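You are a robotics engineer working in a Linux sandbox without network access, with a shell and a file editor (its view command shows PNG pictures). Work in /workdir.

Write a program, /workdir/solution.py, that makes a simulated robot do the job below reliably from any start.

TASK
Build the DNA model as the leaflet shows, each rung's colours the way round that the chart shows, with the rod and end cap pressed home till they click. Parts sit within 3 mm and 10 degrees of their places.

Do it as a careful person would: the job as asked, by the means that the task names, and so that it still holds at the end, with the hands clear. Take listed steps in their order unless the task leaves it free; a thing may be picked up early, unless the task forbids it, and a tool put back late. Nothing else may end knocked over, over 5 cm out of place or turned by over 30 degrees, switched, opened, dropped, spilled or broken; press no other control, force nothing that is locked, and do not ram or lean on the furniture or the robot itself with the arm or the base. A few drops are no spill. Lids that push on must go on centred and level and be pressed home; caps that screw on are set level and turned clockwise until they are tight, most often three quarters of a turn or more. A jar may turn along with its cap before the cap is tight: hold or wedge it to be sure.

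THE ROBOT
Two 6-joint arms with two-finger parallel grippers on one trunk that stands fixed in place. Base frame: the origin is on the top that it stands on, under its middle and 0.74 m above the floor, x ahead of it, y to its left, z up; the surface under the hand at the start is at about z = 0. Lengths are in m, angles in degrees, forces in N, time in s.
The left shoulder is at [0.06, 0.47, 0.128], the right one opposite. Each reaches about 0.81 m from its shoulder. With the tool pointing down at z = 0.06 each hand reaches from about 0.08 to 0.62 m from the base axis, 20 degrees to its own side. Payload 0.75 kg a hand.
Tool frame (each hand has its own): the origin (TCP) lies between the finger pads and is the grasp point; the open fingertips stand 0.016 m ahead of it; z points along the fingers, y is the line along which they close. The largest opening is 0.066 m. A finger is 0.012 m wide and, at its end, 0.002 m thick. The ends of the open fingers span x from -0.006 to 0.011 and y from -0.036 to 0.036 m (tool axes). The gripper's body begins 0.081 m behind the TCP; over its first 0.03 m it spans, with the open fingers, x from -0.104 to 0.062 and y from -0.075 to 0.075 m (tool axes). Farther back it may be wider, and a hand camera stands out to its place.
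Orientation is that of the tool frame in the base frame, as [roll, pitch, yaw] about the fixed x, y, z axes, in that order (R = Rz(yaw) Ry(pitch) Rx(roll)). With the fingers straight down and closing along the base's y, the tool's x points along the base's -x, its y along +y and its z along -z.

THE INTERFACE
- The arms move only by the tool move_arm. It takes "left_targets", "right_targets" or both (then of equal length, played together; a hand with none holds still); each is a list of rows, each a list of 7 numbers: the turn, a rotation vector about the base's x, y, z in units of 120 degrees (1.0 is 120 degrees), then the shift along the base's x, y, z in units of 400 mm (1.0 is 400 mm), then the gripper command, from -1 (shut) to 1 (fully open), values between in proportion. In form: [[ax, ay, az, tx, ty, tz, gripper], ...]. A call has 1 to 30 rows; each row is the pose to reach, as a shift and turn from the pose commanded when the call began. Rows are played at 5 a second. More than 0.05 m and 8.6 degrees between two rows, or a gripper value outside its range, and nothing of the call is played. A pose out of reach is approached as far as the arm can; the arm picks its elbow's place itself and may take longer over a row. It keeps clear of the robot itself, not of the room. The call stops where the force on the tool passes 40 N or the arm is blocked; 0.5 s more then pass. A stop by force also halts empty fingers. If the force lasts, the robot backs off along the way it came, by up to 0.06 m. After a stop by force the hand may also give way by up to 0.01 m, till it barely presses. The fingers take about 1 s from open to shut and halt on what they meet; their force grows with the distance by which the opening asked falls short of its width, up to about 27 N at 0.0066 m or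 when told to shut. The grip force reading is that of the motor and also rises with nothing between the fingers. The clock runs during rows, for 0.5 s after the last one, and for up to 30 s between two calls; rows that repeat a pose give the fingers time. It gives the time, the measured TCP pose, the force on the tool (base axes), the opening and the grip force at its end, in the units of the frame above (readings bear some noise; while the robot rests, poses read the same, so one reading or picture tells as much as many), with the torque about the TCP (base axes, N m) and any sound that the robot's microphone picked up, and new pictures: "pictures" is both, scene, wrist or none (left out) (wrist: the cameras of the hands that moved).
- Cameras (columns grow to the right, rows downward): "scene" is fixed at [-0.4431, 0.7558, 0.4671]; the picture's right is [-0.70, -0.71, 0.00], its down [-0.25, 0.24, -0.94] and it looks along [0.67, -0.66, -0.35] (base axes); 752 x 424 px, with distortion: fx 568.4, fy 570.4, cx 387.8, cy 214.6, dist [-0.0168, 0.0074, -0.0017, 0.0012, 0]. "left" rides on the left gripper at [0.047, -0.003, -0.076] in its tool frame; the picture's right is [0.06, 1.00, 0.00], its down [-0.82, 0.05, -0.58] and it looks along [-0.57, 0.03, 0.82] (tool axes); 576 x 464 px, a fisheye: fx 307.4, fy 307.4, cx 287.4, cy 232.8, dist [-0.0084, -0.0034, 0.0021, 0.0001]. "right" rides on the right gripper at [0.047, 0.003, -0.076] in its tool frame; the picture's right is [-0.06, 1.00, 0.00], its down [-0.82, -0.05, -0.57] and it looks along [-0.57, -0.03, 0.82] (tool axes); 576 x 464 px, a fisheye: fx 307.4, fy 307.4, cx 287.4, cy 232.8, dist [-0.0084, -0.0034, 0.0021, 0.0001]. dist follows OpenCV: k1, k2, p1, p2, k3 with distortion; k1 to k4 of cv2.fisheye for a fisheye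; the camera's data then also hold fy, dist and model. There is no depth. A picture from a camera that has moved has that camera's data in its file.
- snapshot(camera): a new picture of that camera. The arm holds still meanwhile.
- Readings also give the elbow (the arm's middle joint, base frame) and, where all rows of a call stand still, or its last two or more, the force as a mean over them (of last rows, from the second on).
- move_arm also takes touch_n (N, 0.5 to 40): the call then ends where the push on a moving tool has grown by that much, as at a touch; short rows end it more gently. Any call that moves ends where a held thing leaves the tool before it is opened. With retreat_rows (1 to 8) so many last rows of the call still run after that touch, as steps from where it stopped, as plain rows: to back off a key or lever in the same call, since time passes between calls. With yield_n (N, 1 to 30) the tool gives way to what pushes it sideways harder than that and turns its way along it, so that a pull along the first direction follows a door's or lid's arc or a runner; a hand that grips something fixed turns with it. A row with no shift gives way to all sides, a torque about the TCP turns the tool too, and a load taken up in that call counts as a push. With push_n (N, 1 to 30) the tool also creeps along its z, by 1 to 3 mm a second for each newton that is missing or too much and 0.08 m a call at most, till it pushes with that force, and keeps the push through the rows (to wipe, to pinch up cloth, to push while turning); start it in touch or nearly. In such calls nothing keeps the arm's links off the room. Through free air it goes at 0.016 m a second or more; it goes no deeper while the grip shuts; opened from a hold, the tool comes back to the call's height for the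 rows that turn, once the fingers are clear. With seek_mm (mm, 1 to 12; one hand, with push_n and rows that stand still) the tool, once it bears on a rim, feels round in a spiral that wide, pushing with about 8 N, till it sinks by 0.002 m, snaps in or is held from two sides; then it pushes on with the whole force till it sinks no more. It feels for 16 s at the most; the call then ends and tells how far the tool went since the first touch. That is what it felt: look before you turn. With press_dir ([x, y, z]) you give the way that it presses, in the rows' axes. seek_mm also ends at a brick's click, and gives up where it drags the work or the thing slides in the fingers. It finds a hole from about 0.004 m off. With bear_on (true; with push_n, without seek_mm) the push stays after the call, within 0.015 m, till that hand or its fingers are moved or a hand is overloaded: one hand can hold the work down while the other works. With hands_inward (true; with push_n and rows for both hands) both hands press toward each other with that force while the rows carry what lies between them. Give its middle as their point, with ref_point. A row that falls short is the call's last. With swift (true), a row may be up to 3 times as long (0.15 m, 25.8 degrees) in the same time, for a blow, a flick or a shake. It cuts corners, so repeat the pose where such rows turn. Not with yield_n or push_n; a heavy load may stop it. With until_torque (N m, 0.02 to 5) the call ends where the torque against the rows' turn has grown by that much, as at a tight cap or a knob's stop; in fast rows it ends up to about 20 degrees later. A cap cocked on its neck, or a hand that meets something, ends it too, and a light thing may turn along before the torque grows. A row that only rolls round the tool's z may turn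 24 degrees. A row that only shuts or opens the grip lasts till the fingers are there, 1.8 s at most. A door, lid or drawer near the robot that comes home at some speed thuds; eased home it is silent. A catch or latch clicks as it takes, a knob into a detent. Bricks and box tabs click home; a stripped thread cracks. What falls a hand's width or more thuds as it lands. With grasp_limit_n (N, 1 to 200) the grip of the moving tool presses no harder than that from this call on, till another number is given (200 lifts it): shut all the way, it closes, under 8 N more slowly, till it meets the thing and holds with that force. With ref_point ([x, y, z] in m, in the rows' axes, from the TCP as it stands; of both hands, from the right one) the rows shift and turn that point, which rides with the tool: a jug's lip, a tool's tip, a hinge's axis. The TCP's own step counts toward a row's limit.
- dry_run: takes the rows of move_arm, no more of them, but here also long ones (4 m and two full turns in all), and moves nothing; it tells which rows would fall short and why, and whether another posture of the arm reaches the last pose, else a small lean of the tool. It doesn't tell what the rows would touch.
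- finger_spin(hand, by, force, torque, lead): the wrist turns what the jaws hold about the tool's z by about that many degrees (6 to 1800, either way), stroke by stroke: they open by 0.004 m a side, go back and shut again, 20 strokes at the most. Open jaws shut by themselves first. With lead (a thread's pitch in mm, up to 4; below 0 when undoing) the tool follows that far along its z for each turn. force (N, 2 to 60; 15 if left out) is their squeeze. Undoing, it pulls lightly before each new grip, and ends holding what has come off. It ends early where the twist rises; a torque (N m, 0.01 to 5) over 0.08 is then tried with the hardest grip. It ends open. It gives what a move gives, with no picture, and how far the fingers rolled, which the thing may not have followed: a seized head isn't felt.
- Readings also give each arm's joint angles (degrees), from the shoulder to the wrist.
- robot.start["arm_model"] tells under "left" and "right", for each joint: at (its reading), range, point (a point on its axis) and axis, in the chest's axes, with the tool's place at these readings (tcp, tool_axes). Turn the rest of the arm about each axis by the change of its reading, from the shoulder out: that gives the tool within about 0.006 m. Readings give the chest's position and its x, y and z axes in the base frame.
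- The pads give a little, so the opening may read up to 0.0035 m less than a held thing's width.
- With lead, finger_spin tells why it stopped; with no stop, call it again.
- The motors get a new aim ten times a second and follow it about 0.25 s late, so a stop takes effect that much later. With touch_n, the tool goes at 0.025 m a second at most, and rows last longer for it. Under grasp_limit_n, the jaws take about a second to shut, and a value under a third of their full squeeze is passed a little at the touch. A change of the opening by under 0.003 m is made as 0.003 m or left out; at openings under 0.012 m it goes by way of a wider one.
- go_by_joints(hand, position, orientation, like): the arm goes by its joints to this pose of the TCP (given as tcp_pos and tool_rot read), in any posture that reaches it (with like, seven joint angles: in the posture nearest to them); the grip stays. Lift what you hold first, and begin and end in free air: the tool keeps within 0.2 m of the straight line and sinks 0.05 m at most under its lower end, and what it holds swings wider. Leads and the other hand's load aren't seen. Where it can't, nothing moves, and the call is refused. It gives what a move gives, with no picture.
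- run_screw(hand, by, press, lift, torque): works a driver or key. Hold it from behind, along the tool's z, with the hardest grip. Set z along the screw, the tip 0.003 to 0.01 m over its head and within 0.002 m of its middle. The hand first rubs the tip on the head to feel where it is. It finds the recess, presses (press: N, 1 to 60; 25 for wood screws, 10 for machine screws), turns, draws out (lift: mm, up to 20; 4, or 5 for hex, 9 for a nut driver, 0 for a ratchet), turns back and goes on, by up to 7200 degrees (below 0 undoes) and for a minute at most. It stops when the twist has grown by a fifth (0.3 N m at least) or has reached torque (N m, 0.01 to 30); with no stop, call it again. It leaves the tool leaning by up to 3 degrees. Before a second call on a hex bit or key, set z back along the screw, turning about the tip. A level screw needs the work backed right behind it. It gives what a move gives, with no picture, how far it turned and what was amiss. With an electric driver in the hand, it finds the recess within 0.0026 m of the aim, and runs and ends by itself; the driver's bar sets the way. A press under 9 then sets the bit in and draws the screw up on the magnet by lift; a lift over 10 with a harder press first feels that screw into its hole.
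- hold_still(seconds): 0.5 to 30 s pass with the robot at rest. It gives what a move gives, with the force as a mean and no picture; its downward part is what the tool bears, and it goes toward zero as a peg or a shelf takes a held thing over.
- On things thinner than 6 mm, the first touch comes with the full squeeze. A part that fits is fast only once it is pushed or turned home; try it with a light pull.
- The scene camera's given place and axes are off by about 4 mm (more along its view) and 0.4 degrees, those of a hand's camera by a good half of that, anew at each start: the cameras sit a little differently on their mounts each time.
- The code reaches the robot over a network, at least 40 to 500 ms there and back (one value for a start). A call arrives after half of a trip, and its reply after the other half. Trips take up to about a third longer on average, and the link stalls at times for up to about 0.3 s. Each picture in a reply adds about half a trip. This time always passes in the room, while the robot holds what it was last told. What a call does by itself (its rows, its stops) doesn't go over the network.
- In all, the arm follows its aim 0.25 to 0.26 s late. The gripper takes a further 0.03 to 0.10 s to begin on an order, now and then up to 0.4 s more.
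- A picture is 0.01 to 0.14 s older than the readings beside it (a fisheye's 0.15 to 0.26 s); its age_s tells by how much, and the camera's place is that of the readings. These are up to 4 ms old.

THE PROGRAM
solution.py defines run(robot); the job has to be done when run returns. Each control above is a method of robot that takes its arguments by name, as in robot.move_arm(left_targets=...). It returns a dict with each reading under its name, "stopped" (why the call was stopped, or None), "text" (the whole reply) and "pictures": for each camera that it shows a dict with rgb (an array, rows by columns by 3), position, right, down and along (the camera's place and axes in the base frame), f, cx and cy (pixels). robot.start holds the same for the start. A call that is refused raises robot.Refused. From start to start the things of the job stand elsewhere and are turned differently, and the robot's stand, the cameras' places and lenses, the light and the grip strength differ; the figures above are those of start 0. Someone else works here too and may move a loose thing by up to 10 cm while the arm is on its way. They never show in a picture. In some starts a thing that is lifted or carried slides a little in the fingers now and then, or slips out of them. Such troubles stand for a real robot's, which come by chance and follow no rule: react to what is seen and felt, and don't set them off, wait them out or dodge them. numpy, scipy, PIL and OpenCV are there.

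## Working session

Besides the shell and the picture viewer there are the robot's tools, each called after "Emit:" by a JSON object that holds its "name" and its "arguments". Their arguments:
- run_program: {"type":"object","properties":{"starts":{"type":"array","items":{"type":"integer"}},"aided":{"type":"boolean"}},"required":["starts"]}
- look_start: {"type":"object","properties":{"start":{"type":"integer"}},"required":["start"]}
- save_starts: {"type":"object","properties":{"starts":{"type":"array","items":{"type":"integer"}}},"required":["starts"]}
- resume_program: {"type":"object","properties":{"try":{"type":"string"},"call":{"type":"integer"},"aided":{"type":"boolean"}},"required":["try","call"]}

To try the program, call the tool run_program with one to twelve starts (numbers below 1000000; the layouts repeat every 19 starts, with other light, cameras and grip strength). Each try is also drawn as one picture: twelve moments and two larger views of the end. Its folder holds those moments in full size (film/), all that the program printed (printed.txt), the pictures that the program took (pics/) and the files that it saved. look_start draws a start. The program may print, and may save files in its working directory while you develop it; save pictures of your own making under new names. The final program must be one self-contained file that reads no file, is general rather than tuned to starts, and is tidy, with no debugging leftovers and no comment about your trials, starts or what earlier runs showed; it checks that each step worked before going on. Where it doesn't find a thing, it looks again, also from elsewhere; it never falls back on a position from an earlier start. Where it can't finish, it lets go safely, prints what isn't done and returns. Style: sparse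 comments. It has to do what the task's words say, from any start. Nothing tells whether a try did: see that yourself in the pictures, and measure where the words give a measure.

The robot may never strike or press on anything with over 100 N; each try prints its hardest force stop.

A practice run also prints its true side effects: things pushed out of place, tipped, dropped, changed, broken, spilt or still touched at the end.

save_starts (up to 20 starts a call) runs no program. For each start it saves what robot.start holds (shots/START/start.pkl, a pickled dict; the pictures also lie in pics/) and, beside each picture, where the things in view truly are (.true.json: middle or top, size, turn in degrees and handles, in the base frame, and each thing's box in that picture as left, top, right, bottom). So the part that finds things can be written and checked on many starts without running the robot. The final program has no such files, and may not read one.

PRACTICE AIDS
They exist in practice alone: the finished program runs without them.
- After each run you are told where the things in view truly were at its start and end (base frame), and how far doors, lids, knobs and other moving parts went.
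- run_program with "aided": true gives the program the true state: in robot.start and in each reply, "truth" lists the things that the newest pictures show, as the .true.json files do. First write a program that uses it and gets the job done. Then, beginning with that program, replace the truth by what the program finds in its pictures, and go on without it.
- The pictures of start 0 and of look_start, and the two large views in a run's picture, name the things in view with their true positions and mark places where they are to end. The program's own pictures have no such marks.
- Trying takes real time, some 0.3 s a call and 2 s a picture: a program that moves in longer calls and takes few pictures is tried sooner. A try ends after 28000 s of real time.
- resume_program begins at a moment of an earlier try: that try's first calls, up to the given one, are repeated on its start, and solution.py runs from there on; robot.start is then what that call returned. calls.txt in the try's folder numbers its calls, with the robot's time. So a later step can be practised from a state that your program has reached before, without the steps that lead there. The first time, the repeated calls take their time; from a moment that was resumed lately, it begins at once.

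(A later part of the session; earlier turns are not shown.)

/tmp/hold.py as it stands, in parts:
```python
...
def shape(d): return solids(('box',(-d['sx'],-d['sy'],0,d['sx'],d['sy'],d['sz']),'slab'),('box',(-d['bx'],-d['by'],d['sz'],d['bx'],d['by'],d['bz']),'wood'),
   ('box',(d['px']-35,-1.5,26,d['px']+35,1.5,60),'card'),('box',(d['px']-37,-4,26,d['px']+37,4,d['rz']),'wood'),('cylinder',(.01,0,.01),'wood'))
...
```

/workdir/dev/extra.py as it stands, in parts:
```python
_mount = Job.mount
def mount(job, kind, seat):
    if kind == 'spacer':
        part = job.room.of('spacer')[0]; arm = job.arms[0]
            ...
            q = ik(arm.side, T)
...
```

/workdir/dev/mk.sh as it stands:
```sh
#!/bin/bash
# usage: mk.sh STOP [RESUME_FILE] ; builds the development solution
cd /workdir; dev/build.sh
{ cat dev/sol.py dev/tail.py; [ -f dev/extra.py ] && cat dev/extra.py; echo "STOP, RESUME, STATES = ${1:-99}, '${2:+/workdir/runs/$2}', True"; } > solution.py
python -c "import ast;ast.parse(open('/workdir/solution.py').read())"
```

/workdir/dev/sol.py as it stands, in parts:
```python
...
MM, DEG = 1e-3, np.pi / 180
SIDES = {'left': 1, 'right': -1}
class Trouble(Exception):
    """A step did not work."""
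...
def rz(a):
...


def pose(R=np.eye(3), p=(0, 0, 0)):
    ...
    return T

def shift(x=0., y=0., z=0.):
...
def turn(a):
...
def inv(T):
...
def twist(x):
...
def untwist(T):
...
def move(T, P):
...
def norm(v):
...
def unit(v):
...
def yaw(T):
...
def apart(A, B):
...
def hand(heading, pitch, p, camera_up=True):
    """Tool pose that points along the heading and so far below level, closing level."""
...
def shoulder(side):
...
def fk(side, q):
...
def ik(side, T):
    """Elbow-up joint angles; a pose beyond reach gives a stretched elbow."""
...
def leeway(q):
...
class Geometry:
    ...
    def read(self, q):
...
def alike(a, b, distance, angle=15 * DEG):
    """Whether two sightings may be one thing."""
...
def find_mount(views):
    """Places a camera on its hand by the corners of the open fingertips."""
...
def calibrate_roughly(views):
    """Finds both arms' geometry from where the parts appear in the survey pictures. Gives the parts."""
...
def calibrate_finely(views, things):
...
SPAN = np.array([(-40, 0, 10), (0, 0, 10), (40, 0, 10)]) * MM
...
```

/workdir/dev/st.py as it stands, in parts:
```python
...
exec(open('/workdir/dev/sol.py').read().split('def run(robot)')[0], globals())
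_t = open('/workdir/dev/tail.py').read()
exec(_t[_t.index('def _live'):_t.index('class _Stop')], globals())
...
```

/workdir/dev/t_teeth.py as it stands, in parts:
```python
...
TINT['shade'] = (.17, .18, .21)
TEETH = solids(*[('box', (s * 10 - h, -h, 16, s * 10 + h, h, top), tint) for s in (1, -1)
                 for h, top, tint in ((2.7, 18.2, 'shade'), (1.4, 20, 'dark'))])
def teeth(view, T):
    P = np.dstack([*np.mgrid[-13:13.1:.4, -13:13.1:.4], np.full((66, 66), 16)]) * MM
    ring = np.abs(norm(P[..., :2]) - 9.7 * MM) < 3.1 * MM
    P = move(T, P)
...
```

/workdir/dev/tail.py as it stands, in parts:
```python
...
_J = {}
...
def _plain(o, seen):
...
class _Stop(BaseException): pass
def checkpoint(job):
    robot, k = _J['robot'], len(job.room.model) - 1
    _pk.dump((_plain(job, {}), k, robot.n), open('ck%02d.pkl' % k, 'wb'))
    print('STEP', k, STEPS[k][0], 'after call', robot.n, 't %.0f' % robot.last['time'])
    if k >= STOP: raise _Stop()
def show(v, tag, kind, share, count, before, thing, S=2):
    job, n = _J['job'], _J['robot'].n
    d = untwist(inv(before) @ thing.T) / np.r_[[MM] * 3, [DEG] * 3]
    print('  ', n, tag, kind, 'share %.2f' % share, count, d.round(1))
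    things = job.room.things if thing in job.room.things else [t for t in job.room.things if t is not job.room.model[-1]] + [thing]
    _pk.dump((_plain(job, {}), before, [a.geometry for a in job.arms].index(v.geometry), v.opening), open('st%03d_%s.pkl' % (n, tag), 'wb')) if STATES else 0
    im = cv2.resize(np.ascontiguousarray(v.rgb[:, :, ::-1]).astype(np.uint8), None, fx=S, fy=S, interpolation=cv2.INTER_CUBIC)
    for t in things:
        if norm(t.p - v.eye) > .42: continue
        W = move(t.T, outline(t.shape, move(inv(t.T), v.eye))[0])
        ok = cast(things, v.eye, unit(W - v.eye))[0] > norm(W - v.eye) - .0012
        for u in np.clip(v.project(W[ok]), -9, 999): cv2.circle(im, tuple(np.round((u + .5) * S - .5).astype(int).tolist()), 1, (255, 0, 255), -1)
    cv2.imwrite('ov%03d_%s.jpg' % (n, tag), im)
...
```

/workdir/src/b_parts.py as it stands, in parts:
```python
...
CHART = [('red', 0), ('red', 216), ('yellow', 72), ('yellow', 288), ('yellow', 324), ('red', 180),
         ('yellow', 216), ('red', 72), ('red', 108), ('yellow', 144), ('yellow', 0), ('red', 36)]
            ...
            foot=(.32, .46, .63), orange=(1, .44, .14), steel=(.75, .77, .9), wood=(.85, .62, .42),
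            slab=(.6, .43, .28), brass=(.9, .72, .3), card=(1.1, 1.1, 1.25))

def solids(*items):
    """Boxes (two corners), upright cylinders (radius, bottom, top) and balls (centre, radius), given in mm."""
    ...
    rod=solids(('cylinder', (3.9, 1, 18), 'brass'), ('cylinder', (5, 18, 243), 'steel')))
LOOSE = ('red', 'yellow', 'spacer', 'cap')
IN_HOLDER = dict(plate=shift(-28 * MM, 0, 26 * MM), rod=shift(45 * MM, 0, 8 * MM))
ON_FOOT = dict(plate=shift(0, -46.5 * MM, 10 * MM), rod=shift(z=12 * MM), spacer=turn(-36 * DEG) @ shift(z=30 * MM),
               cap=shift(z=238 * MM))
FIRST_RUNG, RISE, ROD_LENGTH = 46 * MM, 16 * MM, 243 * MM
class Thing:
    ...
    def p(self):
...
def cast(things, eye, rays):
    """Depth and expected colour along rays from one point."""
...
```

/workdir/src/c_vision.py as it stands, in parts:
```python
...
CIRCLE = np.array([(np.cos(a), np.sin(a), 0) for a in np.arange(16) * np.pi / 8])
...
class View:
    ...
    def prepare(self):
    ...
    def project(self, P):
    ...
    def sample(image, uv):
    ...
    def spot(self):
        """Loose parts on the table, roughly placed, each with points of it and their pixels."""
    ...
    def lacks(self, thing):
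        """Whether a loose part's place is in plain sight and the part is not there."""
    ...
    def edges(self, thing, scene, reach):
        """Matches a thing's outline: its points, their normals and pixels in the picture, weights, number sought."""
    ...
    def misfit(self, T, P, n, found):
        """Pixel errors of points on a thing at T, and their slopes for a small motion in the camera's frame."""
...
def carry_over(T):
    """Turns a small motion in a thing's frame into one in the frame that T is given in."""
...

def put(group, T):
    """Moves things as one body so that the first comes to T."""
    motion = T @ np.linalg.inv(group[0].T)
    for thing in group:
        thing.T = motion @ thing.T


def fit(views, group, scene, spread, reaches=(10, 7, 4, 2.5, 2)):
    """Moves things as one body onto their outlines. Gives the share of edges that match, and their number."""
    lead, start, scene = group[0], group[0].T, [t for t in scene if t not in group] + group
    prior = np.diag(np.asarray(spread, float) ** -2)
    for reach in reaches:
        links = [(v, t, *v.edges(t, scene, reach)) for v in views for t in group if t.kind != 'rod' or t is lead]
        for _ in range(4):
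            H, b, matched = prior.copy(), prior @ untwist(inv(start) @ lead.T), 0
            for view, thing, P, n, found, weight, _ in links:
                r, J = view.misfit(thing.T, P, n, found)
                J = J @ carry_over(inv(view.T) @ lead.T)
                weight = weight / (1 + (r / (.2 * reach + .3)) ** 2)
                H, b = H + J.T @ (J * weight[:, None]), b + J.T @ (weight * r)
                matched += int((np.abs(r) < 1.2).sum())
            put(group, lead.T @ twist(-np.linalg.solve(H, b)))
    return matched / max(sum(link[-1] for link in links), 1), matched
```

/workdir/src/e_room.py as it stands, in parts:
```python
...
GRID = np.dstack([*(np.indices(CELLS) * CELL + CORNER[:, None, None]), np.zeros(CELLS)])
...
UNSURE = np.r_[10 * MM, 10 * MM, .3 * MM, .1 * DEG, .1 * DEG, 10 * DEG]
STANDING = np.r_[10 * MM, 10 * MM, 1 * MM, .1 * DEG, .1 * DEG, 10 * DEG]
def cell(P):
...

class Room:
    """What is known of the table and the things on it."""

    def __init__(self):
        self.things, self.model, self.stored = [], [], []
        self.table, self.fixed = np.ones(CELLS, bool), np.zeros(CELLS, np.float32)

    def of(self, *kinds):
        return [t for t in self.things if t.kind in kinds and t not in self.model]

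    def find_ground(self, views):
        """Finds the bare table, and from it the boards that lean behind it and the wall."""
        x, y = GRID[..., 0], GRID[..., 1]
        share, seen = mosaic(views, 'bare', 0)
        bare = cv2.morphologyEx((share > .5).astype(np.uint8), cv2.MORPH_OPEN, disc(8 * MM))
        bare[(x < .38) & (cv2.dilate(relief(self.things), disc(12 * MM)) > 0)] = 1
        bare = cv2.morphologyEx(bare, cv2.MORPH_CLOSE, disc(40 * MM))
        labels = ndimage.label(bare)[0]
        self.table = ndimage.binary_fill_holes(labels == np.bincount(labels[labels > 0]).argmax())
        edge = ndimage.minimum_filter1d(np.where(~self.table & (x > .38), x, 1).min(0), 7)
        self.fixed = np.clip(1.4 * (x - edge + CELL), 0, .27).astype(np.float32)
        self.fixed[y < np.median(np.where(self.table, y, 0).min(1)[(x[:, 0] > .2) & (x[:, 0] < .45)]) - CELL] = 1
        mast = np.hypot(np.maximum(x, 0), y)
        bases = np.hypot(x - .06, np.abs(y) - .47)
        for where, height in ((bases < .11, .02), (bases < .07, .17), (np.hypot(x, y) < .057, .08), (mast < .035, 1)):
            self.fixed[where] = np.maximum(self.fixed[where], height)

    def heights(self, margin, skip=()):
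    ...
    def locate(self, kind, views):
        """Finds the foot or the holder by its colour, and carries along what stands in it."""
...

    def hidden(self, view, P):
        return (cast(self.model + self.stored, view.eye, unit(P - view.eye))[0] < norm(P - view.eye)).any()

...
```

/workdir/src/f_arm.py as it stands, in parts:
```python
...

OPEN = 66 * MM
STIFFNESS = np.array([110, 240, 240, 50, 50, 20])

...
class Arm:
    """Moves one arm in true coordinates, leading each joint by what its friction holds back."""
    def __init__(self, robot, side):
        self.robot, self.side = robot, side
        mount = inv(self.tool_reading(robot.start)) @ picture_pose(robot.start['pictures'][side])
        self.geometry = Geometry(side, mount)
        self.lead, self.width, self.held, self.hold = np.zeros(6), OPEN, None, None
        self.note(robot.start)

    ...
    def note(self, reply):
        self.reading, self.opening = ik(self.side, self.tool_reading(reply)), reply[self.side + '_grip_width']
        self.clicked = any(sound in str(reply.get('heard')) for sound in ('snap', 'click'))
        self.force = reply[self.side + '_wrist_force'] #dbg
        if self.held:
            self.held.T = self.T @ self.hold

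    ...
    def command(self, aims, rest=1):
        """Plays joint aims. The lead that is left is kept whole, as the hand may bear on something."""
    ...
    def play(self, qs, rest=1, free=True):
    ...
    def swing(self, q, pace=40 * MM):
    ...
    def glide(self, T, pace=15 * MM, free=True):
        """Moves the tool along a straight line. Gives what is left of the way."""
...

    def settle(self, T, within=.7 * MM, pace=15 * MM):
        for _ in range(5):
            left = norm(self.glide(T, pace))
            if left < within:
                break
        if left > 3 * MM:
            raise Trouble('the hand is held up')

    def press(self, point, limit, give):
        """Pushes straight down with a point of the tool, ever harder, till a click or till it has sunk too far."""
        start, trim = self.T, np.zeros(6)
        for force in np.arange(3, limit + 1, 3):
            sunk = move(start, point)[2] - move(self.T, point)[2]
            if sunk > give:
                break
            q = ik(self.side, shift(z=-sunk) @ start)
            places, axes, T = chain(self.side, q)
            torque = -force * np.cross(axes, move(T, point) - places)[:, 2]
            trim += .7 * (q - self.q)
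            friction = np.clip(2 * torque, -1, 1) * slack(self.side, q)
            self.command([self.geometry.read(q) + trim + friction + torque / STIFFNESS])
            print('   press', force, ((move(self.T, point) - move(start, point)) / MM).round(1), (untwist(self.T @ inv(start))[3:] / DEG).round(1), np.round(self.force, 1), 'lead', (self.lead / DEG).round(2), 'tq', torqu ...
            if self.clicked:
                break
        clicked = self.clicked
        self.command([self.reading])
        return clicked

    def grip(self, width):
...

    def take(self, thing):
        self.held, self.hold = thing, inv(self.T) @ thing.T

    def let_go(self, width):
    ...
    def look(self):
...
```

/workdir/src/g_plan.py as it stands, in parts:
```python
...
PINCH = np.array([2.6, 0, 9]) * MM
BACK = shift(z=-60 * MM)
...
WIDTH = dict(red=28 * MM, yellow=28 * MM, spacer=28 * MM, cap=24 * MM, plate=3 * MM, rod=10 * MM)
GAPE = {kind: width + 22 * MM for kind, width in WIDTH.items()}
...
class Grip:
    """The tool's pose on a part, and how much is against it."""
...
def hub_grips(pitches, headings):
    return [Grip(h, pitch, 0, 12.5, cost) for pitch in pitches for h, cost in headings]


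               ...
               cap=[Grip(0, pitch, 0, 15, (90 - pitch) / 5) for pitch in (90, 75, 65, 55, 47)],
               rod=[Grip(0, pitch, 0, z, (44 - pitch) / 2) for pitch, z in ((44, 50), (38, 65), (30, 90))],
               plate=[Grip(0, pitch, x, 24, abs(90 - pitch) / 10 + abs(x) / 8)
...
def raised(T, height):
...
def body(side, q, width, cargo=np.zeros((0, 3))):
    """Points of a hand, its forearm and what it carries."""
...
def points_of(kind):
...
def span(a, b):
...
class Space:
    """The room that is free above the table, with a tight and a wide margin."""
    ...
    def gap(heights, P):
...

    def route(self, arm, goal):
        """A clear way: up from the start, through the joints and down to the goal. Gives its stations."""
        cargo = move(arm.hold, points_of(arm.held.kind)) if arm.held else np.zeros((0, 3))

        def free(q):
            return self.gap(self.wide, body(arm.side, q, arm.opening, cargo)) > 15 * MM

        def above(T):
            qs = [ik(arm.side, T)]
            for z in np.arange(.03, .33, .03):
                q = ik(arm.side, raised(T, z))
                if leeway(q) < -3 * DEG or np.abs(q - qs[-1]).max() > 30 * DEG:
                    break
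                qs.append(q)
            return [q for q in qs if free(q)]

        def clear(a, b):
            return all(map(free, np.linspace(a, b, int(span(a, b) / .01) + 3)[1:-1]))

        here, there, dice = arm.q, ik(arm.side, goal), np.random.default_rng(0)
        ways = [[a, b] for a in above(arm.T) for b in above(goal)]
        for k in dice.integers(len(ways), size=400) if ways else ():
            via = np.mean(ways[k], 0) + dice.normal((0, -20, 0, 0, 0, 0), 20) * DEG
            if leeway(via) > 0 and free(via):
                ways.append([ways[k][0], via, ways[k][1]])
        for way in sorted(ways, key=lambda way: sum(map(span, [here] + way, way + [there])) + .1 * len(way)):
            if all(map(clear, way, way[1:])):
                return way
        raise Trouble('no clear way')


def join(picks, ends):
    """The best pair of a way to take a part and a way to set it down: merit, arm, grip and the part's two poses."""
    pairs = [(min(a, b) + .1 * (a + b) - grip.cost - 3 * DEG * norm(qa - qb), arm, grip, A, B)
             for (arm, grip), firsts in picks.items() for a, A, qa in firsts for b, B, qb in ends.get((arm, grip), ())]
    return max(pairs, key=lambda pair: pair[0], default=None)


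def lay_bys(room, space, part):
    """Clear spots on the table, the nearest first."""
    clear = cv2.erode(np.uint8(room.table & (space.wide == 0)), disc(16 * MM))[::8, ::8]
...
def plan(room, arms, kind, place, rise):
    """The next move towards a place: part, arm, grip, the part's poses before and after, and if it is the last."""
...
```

View /tmp/b.jpg

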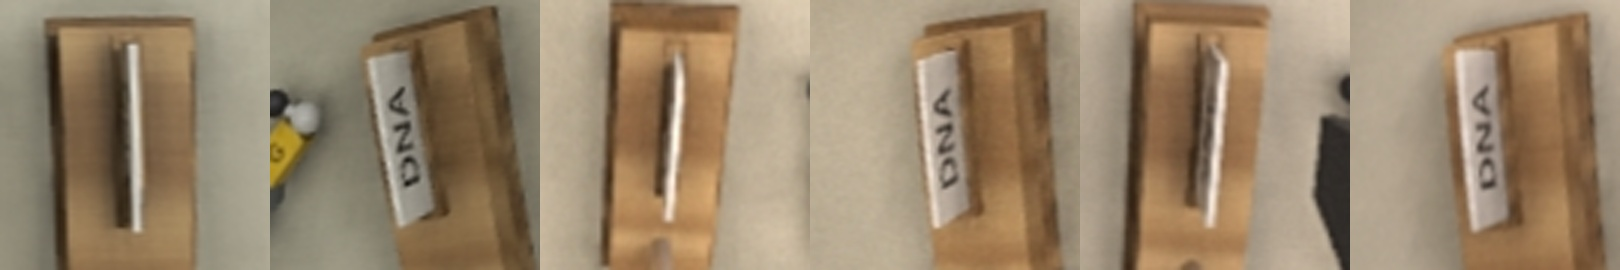

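```bash
cd /workdir; cp -r src /tmp/src_old; python - <<'E'
import re
def sub(f, a, b, n=1):
    s = open('src/' + f).read(); assert a in s, (f, a); open('src/' + f, 'w').write(s.replace(a, b, n))

# parts
sub('b_parts.py', "slab=(.6, .43, .28), brass=(.9, .72, .3), card=(1.1, 1.1, 1.25))", "slab=(.6, .43, .28), brass=(.9, .72, .3), card=(1.1, 1.1, 1.25), shade=(.17, .18, .21))")
sub('b_parts.py', "LOOSE = ('red', 'yellow', 'spacer', 'cap')\n", """TEETH = solids(*[('box', (s * 10 - h, -h, 16, s * 10 + h, h, top), tint) for s in (1, -1)
                 for h, top, tint in ((2.7, 18.2, 'shade'), (1.4, 20, 'dark'))])
TEETH_TURN = 126 * DEG
LOOSE, ROUND = ('red', 'yellow', 'spacer', 'cap'), ('spacer', 'cap', 'rod')
""")

# vision
s = open('src/c_vision.py').read()
i = s.index('def put(group, T):')
s = s[:i] + '''def put(group, T):
    """Moves things as one body so that the first comes to T."""
    motion = T @ np.linalg.inv(group[0].T)
    for thing in group:
        thing.T = motion @ thing.T


def fit(views, group, scene, spread, reaches=(10, 7, 4, 2.5, 2), frame=None):
    """Moves things as one body onto their outlines. Gives the share of edges that match, and their number."""
    lead, scene = group[0], [t for t in scene if t not in group] + group
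    start = frame = lead.T if frame is None else frame
    within = inv(frame) @ lead.T
    prior = np.diag((spread * np.r_[[1] * 5, .001 if lead.kind in ROUND else 1]) ** -2)
    for reach in reaches:
        links = [(v, t, *v.edges(t, scene, reach)) for v in views for t in group if t.kind != 'rod' or t is lead]
        for _ in range(4):
            H, b, matched = prior.copy(), prior @ untwist(inv(start) @ frame), 0
            for view, thing, P, n, found, weight, _ in links:
                r, J = view.misfit(thing.T, P, n, found)
                J = J @ carry_over(inv(view.T) @ frame)
                weight = weight / (1 + (r / (.2 * reach + .3)) ** 2)
                H, b = H + J.T @ (J * weight[:, None]), b + J.T @ (weight * r)
                matched += int((np.abs(r) < 1.2).sum())
            frame = frame @ twist(-np.linalg.solve(H, b))
            put(group, frame @ within)
    return matched / max(sum(link[-1] for link in links), 1), matched


def find_teeth(view, spacer, scene):
    """Turns the spacer to where its two teeth show. Tells whether they show clearly."""
    P = np.dstack([*np.mgrid[-13:13.1:.4, -13:13.1:.4], np.full((66, 66), 16)]) * MM
    ring, P = np.abs(norm(P[..., :2]) - 9.7 * MM) < 3.1 * MM, move(spacer.T, P)
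    rays = unit(P - view.eye).reshape(-1, 3)
    ring &= cast([t for t in scene if t is not spacer], view.eye, rays)[0].reshape(ring.shape) > norm(P - view.eye)

    def detail(image):
        soft = [cv2.GaussianBlur(image * ring, (0, 0), s) / (cv2.GaussianBlur(ring * 1., (0, 0), s) + 1e-9) for s in (1, 6)]
        return unit((soft[0] - soft[1])[ring])

    seen = detail(np.log(view.sample(view.rgb, view.project(P)).mean(2) + 5.))
    model, angles, scores = Thing('spacer', spacer.T), np.arange(-90, 90, 2) * DEG, []
    model.shape = model.shape[:1] + TEETH
    for a in angles:
        model.T = spacer.T @ turn(a + TEETH_TURN)
        scores.append(seen @ detail(cast([model], view.eye, rays)[1][:, 1].reshape(ring.shape)))
    k = np.argmax(scores)
    clear = scores[k] > np.roll(scores, -k)[12:-11].max() + .12
    print('   teeth', round(angles[k] / DEG), round(scores[k], 2), round(np.roll(scores, -k)[12:-11].max(), 2)) #dbg
    if clear:
        spacer.T = spacer.T @ turn(angles[k])
    return clear
'''
open('src/c_vision.py', 'w').write(s)

# room
sub('e_room.py', """        mast = np.hypot(np.maximum(x, 0), y)
        bases = np.hypot(x - .06, np.abs(y) - .47)
        for where, height in ((bases < .11, .02), (bases < .07, .17), (np.hypot(x, y) < .057, .08), (mast < .035, 1)):
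            self.fixed[where] = np.maximum(self.fixed[where], height)
""", """        self.fixed = np.maximum(self.fixed, robot_relief())
""")
sub('e_room.py', "class Room:\n", '''def robot_relief():
    """The arms' bases, and the mast that leans back from the origin."""
    x, y = GRID[..., 0], GRID[..., 1]
    bases, mast = np.hypot(x - .06, np.abs(y) - .47), np.hypot(x, y)
    parts = ((bases < .11, .02), (bases < .07, .17), (mast < .053, .045), (mast < .046, .07), (mast < .035, .105),
             ((np.abs(y) < .022) & (x < .02), .1 + 3 * (.02 - x)))
    return np.max([where * height for where, height in parts], 0).astype(np.float32)


class Room:
''')
s = open('src/e_room.py').read()
i = s.index('    def hidden(self')
s = s[:i] + '''    def refit(self, view, group, spread, least=.5, **how):
        """Fits things that are known roughly; leaves them as they were if the picture does not bear them out."""
        before = group[0].T
        share, count = fit([view], group, self.things, spread, **how)
        show(view, group[0], share, count, before) #dbg
        if share < least or count < 12:
            put(group, before)
        return share >= least and count >= 12

    def hidden(self, view, P):
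        return (cast(self.model + self.stored, view.eye, unit(P - view.eye))[0] < norm(P - view.eye)).any()

    def update(self, view):
        """Forgets loose parts that have gone, and notes those that are new or have moved."""
        self.things = [t for t in self.things if t in self.model or t.kind not in LOOSE or t.p[2] > .01
                       or norm(t.p - view.eye) > .45 or not view.lacks(t)]
        for thing, _, _ in view.spot():
            if not self.table[cell(thing.p)] or norm(thing.p - view.eye) > .48 or self.hidden(view, move(thing.T, SPAN / 3)):
                continue
            if any(alike(thing, known, 5 * MM, 5 * DEG) for known in self.things):
                continue
            same = [t for t in self.of(*LOOSE) if t.p[2] < .01 and norm(t.p - thing.p) < 22 * MM]
            share, count = fit([view], [thing], [t for t in self.things if t not in same], UNSURE, (6, 3, 2))
            if share > .6 and count > 20:
                print('   new' if not same else '   moved', thing.kind, thing.p.round(3), round(share, 2), count, (same[0].p - thing.p).round(3) if same else '') #dbg
                if same and same[0].kind == thing.kind:
                    same[0].T = shift(*thing.p - same[0].p) @ same[0].T if thing.kind in ROUND else thing.T
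                else:
                    self.things = [t for t in self.things if t not in same] + [thing]
'''
open('src/e_room.py', 'w').write(s)

# arm
sub('f_arm.py', "self.lead, self.width, self.held, self.hold = np.zeros(6), OPEN, None, None", "self.lead, self.width, self.clicked = np.zeros(6), OPEN, False\n        self.held = self.hold = self.pinch = None")
sub('f_arm.py', "self.clicked = any(", "self.clicked |= any(")
s = open('src/f_arm.py').read()
i, j = s.index('    def settle('), s.index('    def press(')
s = s[:i] + '''    def creep(self, T, way, stages=(11, 7, 3.5, 0)):
        """Comes to a pose in short steps along one way, so that the joints keep turning the same way round."""
        return [self.glide(shift(*-np.array(way) * left * MM) @ T) for left in stages][-1]

''' + s[j:]
s = s.replace("""        clicked = self.clicked
        self.command([self.reading])
        return clicked
""", "        self.command([self.reading])\n")
s = s.replace("""    def take(self, thing):
        self.held, self.hold = thing, inv(self.T) @ thing.T
""", """    def take(self, thing, pinch):
        self.held, self.hold, self.pinch = thing, inv(self.T) @ thing.T, pinch

    def has(self, kind):
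        return abs(self.opening + MM - WIDTH[kind]) < min(3.5 * MM, .55 * WIDTH[kind])
""")
s = s.replace("OPEN = 66 * MM\n", "OPEN, DOWN = 66 * MM, (0, 0, -1)\n")
open('src/f_arm.py', 'w').write(s)

# plan
s = open('src/g_plan.py').read()
i, j = s.index('    def route('), s.index('def join(')
s = s[:i] + '''    def route(self, arm, goal):
        """A clear way: up from the start, through the joints and down to the goal. Gives its stations."""
        cargo = move(arm.hold, points_of(arm.held.kind)) if arm.held else np.zeros((0, 3))
        here, there, dice = arm.q, ik(arm.side, goal), np.random.default_rng(0)

        def free(q):
            return self.gap(heights, body(arm.side, q, max(arm.width, arm.opening), cargo)) > margin

        def above(T):
            qs = [ik(arm.side, T)]
            for z in np.arange(.02, .33, .02):
                q = ik(arm.side, raised(T, z))
                if leeway(q - arm.geometry.x[:6]) < -2 * DEG or np.abs(q - qs[-1]).max() > 25 * DEG:
                    break
                qs.append(q)
            return [q for q in qs if free(q)]

        def clear(a, b):
            return all(map(free, np.linspace(a, b, int(span(a, b) / .01) + 3)[1:-1]))

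        for heights, margin in ((self.wide, 15 * MM), (self.wide, 5 * MM), (self.tight, 5 * MM)):
            starts, ends = above(arm.T), above(goal)
            ways = [[a, b] for a in starts for b in ends]
            for k in dice.integers(len(ways), size=400) if ways else ():
                via = np.mean(ways[k], 0) + dice.normal((0, -20, 0, 0, 0, 0), 20) * DEG
                if leeway(via) > 0 and free(via):
                    ways.append([ways[k][0], via, ways[k][1]])
            for way in sorted(ways, key=lambda way: sum(map(span, [here] + way, way + [there])) + .1 * len(way)):
                if all(map(clear, way, way[1:])):
                    return way
            print('   no way with margin', margin, len(starts), len(ends)) #dbg
        raise Trouble('no clear way')

    def best(self, arm, poses, width):
        """The first of some poses that leaves the joints and the hand room enough, else the roomiest."""
        def room(T):
            q = ik(arm.side, T)
            return min(leeway(q - arm.geometry.x[:6]) / (5 * DEG), self.gap(self.tight, body(arm.side, q, width)) / .01, 1)

        return max(poses, key=room)


''' + s[j:]
s = s.replace("return [Grip(h, pitch, 0, 12.5, cost) for", "return [Grip(h, pitch, 0, 12.5, cost) for")
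s = s.replace("for pitch, z in ((44, 50), (38, 65), (30, 90))]", "for pitch, z in ((44, 42), (38, 65), (30, 90))]")
open('src/g_plan.py', 'w').write(s)
E
cat > src/h_task.py <<'E'


# ---------------------------------------------------------------- the job

# Places of the left tool for looking round: x, y, z, heading, pitch, camera up. The right one's are mirrored.
PARK = (.3, .42, .32, 0, 90, False)
SURVEY = [(.4, .42, .32, 0, 90, False), (.4, .2, .31, 0, 90, False), (.26, .16, .31, 0, 95, False),
          (.24, .42, .32, 0, 95, False), (.17, .25, .31, -20, 100, False), (.27, .07, .29, -70, 70, False),
          (.3, .04, .29, -100, 50, True), (.3, .04, .16, -100, 50, True), (.27, .06, .16, -25, 55, True),
          (.27, .06, .29, -25, 50, True)]
HOMEWARD = (.27, .12, .3, 0, 90, False)

STEPS = ([(kind, ON_FOOT[kind]) for kind in ('plate', 'rod', 'spacer')]
         + [(kind, turn(a * DEG) @ shift(z=FIRST_RUNG + k * RISE)) for k, (kind, a) in enumerate(CHART)]
         + [('cap', ON_FOOT['cap'])])

IN_HAND = np.r_[4 * MM, 1 * MM, 4 * MM, 1 * DEG, 8 * DEG, 4 * DEG]
LEANING = np.r_[.5 * MM, .5 * MM, .5 * MM, 1 * DEG, 1 * DEG, 1 * DEG]
SEATED = np.r_[1 * MM, 1 * MM, 4 * MM, 2 * DEG, 2 * DEG, 10 * DEG]
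GUESSES = [np.zeros(3)] * 2 + [CIRCLE[6 * k % 16] * (1.2 + .15 * k) * MM for k in range(14)]
HOVER = 26 * MM


def station(arm, x, y, z, heading, pitch, camera_up):
    s = SIDES[arm.side]
    return hand(heading * s * DEG, pitch * DEG, (x, y * s, z), camera_up)


def mouth(kind, seat):
    """How far above its seat a part first meets the model."""
    return dict(plate=21 * MM, rod=30 * MM).get(kind, ON_FOOT['rod'][2, 3] + ROD_LENGTH) - seat[2, 3]


class Job:
    def __init__(self, robot):
        self.arms, self.room = [Arm(robot, side) for side in SIDES], Room()

    @property
    def foot(self):
        return self.room.model[0]

    def survey(self):
        room, views = self.room, []
        for arm in self.arms:
            inward = .2 * (shoulder(arm.side) - arm.T[:3, 3])
            arm.glide(shift(*inward[:2], .32 - arm.T[2, 3]) @ arm.T, 30 * MM)
        for arm in self.arms:
            arm.swing(ik(arm.side, station(arm, *PARK)))
        for arm in self.arms:
            for place in SURVEY + [HOMEWARD, PARK]:
                arm.swing(ik(arm.side, station(arm, *place)))
                views += [arm.look()] if place in SURVEY else []
            find_mount(views[-len(SURVEY):][:5])
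        room.things = calibrate_roughly(views)
        room.find_ground(views)
        room.things = [t for t in room.things if room.table[cell(t.p)]]
        for kind in ('foot', 'holder'):
            if not room.locate(kind, views):
                raise Trouble(f'no {kind} in sight')
        calibrate_finely(views, room.things)
        for view in views:
            view.prepare()
            room.update(view)

    def search(self):
        """Looks over the whole table again."""
        room, views = self.room, []
        for arm in self.arms:
            for place in SURVEY[:7]:
                self.travel(arm, station(arm, *place))
                views.append(arm.look())
                room.update(views[-1])

    def travel(self, arm, goal):
        for other in self.arms:
            if other is not arm and norm((other.T - station(other, *PARK))[:3, 3]) > .03:
                self.follow(other, station(other, *PARK))
        self.follow(arm, goal)

    def follow(self, arm, goal):
        way = Space(self.room, [arm.held]).route(arm, goal)
        if span(arm.q, way[0]) > 1 * MM:
            arm.glide(fk(arm.side, way[0]), 25 * MM)
        for q in way[1:]:
            arm.swing(q)
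        if span(way[-1], ik(arm.side, goal)) > 1 * MM:
            arm.glide(goal, 25 * MM)

    def inspect(self, arm, part, grip):
        """Looks at a part from close by. Tells whether it lies as the plan assumed."""
        room, assumed = self.room, part.T
        arm.width = OPEN
        self.travel(arm, part.T @ grip.T @ BACK)
        view = arm.look()
        room.update(view)
        if part not in room.things:
            return False
        if not room.refit(view, room.stored if part in room.stored else [part], UNSURE, .4):
            raise Trouble('it is not where it was')
        if part.kind == 'spacer' and not find_teeth(view, part, room.things):
            raise Trouble('its teeth do not show')
        far, turned = apart(assumed, part.T)
        return far < 15 * MM and turned < 8 * DEG

    def close_on(self, arm, part, grip):
        tool = part.T @ grip.T
        arm.width = GAPE[part.kind]
        for _ in range(3):
            if norm(arm.creep(tool, tool[:3, 2], (16, 9, 4, 0))) < 2.5 * MM:
                break
        arm.grip(0)
        print('   opening', arm.opening, (untwist(inv(grip.T) @ inv(part.T) @ arm.T) / np.r_[[MM] * 3, [DEG] * 3]).round(1)) #dbg
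        if not arm.has(part.kind):
            raise Trouble('the grip missed')
        part.T = shift(*-arm.T[:3, 1] * move(inv(arm.T) @ tool, PINCH)[1]) @ part.T
        arm.take(part, grip)

    def pick(self, arm, part, grip):
        self.close_on(arm, part, grip)
        if part in self.room.stored:
            self.room.stored.remove(part)
            arm.glide(raised(arm.T, 35 * MM), 5 * MM)

    def lay(self, arm, place):
        part = arm.held
        self.travel(arm, raised(place, 25 * MM) @ inv(arm.hold))
        arm.creep(place @ inv(arm.hold), DOWN, (6, 0))
        arm.let_go(GAPE[part.kind])
        part.T = pose(rz(yaw(part.T)), part.p * (1, 1, 0))
        arm.glide(arm.T @ BACK)

    def place(self, seat, height=0):
        """Where a part is to be at some height over its seat; on the rod, it follows the rod's lean."""
        T = raised(self.foot.T @ seat, height)
        for rod in (t for t in self.room.model if t.kind == 'rod'):
            T[:3, 3] = move(rod.T, (0, 0, seat[2, 3] + height - ON_FOOT['rod'][2, 3]))
        return T

    def see_model(self, view):
        room = self.room
        put(room.model, pose(rz(yaw(self.foot.T)), self.foot.p * (1, 1, 0)))
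        if not room.refit(view, room.model, STANDING):
            raise Trouble('the model is not where it was')

    def take_aim(self, arm, seat, height):
        """Holds a part up beside its way in, and finds both in one picture."""
        room, part = self.room, arm.held
        over = self.place(seat, height) @ inv(arm.pinch.T) if False else self.place(seat, height) @ inv(arm.hold)
        back, aside = -unit(over[:3, 2] * (1, 1, 0)), over[:3, 1]
        poses = [shift(*b * back + a * aside) @ over for b in (.035, .015) for a in (.028, -.028)]
        self.travel(arm, Space(room, [part]).best(arm, poses, arm.opening))
        view = arm.look()
        self.see_model(view)
        for rod in (t for t in room.model if t.kind == 'rod'):
            rod.T = self.foot.T @ ON_FOOT['rod']
            room.refit(view, [rod], LEANING, reaches=(8, 5, 3, 2))
        frame = pose(part.T[:3, :3] @ rz(np.arctan2(*arm.pinch.T[1::-1, 1]) - np.pi / 2), move(arm.T, PINCH))
        if not room.refit(view, [part], IN_HAND, reaches=(12, 8, 5, 3, 2), frame=frame):
            raise Trouble('it has slipped in the fingers')
        arm.take(part, arm.pinch)

    def enter(self, arm, seat):
        """Sets a part on its opening again and again till it sinks in."""
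        kind = arm.held.kind
        top = mouth(kind, seat)
        for guess in GUESSES:
            self.take_aim(arm, seat, top + HOVER)
            rim = shift(*guess) @ self.place(seat, top) @ inv(arm.hold)
            inside = raised(rim, -dict(plate=12, cap=8).get(kind, 9) * MM)
            arm.creep(rim, DOWN, (HOVER / MM - 3, 12, 7, 3.5))
            arm.glide(inside, 2.5 * MM, free=False)
            for radius in (1.5, 2.5, 3.5) if kind == 'plate' else ():
                if (arm.T - inside)[2, 3] > 4 * MM:
                    print('   stir', radius, ((arm.T - inside)[:3, 3] / MM).round(1)) #dbg
                    arm.play([ik(arm.side, shift(*p) @ inside) for p in CIRCLE * radius * MM], free=False)
            print('   ENTER', kind, ((arm.T - inside)[:3, 3] / MM).round(1)) #dbg
            if (arm.T - inside)[2, 3] < 4.5 * MM:
                return
            arm.glide(raised(arm.T, HOVER + 5 * MM), 8 * MM)
        raise Trouble('it does not go in')

    def lower(self, arm, seat):
        height = (arm.held.T - self.place(seat))[2, 3]
        for left in np.linspace(height, 8 * MM, int(height / .07) + 2)[1:] if height > 12 * MM else ():
            arm.glide(self.place(seat, left) @ inv(arm.hold), 6 * MM)
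        arm.glide(self.place(seat, -1 * MM) @ inv(arm.hold), 3 * MM, free=False)

    def check(self, arm, part, seat):
        """Measures a part that has been let go against its seat."""
        room, view = self.room, arm.look()
        self.see_model(view)
        part.T = due = self.place(seat)
        room.refit(view, [part], SEATED)
        if part.kind == 'spacer':
            find_teeth(view, part, room.things)
        print('   CHECK', part.kind, (untwist(inv(due) @ part.T) / np.r_[[MM] * 3, [DEG] * 3]).round(1), arm.clicked) #dbg
        part.T = due
        return True

    def insert(self, arm, seat):
        part, grip = arm.held, arm.pinch
        self.enter(arm, seat)
        arm.clicked = False
        for _ in range(4):
            self.lower(arm, seat)
            if part.kind in ('rod', 'cap') and not arm.clicked:
                arm.press(PINCH, 30, 5 * MM)
            arm.let_go(GAPE[part.kind])
            arm.glide(arm.T @ BACK)
            if self.check(arm, part, seat):
                return self.room.model.append(part)
            self.close_on(arm, part, grip)
        raise Trouble('it does not seat')

    def mount(self, kind, seat):
        for _ in range(12):
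            part, arm, grip, part.T, place, last = plan(self.room, self.arms, kind, self.foot.T @ seat, mouth(kind, seat) + HOVER)
            print('  move', kind, arm.side, grip.name, part.p.round(3), place[:3, 3].round(3), last) #dbg
            if self.inspect(arm, part, grip):
                self.pick(arm, part, grip)
                if last:
                    return self.insert(arm, pose(rz(yaw(inv(self.foot.T) @ place)), seat[:3, 3]))
                self.lay(arm, place)
        raise Trouble('too many attempts')

    def build(self):
        if not self.room.model: #dbg
            self.survey()
        for kind, seat in STEPS[len(self.room.model) - 1:]:
            checkpoint(self) #dbg
            self.mount(kind, seat)
        checkpoint(self) #dbg


def run(robot):
    Job(robot).build()
E
sed -i 's/self.place(seat, height) @ inv(arm.pinch.T) if False else //' src/h_task.py
python - <<'E'
s=open('/workdir/dev/tail.py').read()
i,j=s.index('def checkpoint'),s.index("    im = cv2.resize")
s=s[:i]+'''def _tower():
    tr = getattr(_J['robot'], 'truth', [])
    f = [t for t in tr if 'foot' in t['name']]
    if not f: return ''
    f = f[0]; c = np.array(f['centre'])
    on = sorted([t for t in tr if t is not f and norm(np.array(t['centre'][:2]) - c[:2]) < .05 and t['centre'][2] > .02], key=lambda t: t['centre'][2])
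    return 'foot %s %d | ' % (f['centre'][:2], f['yaw']) + ' '.join('%s:z%d,a%d,t%d,d%d' % (t['name'][:3], t['foot_top_z'][0] * 1000 + .5, (t['yaw'] - f['yaw']) % 360, t['tilt'], norm(np.array(t['centre'][:2]) - c[:2]) * 1000 + .5) for t in on)
def checkpoint(job):
    robot, k = _J['robot'], len(job.room.model) - 1
    _pk.dump((_plain(job, {}), k, robot.n), open('ck%02d.pkl' % k, 'wb'))
    print('TRUE', _tower())
    print('STEP', k, (STEPS + [('done',)])[k][0], 'after call', robot.n, 't %.0f' % robot.last['time'])
    if k >= STOP: raise _Stop()
def show(v, thing, share, count, before, S=2):
    job, n = _J['job'], _J['robot'].n
    d = untwist(inv(before) @ thing.T) / np.r_[[MM] * 3, [DEG] * 3]
    print('  ', n, 'fit', thing.kind, 'share %.2f' % share, count, d.round(1))
    things, tag = job.room.things, 'v'
    _pk.dump((_plain(job, {}), before, [a.geometry for a in job.arms].index(v.geometry), v.opening), open('st%03d_%s.pkl' % (n, tag), 'wb')) if STATES else 0
'''+s[j:]
open('/workdir/dev/tail.py','w').write(s)
E
rm dev/extra.py; dev/mk.sh 6
```

```text
(no output)
```

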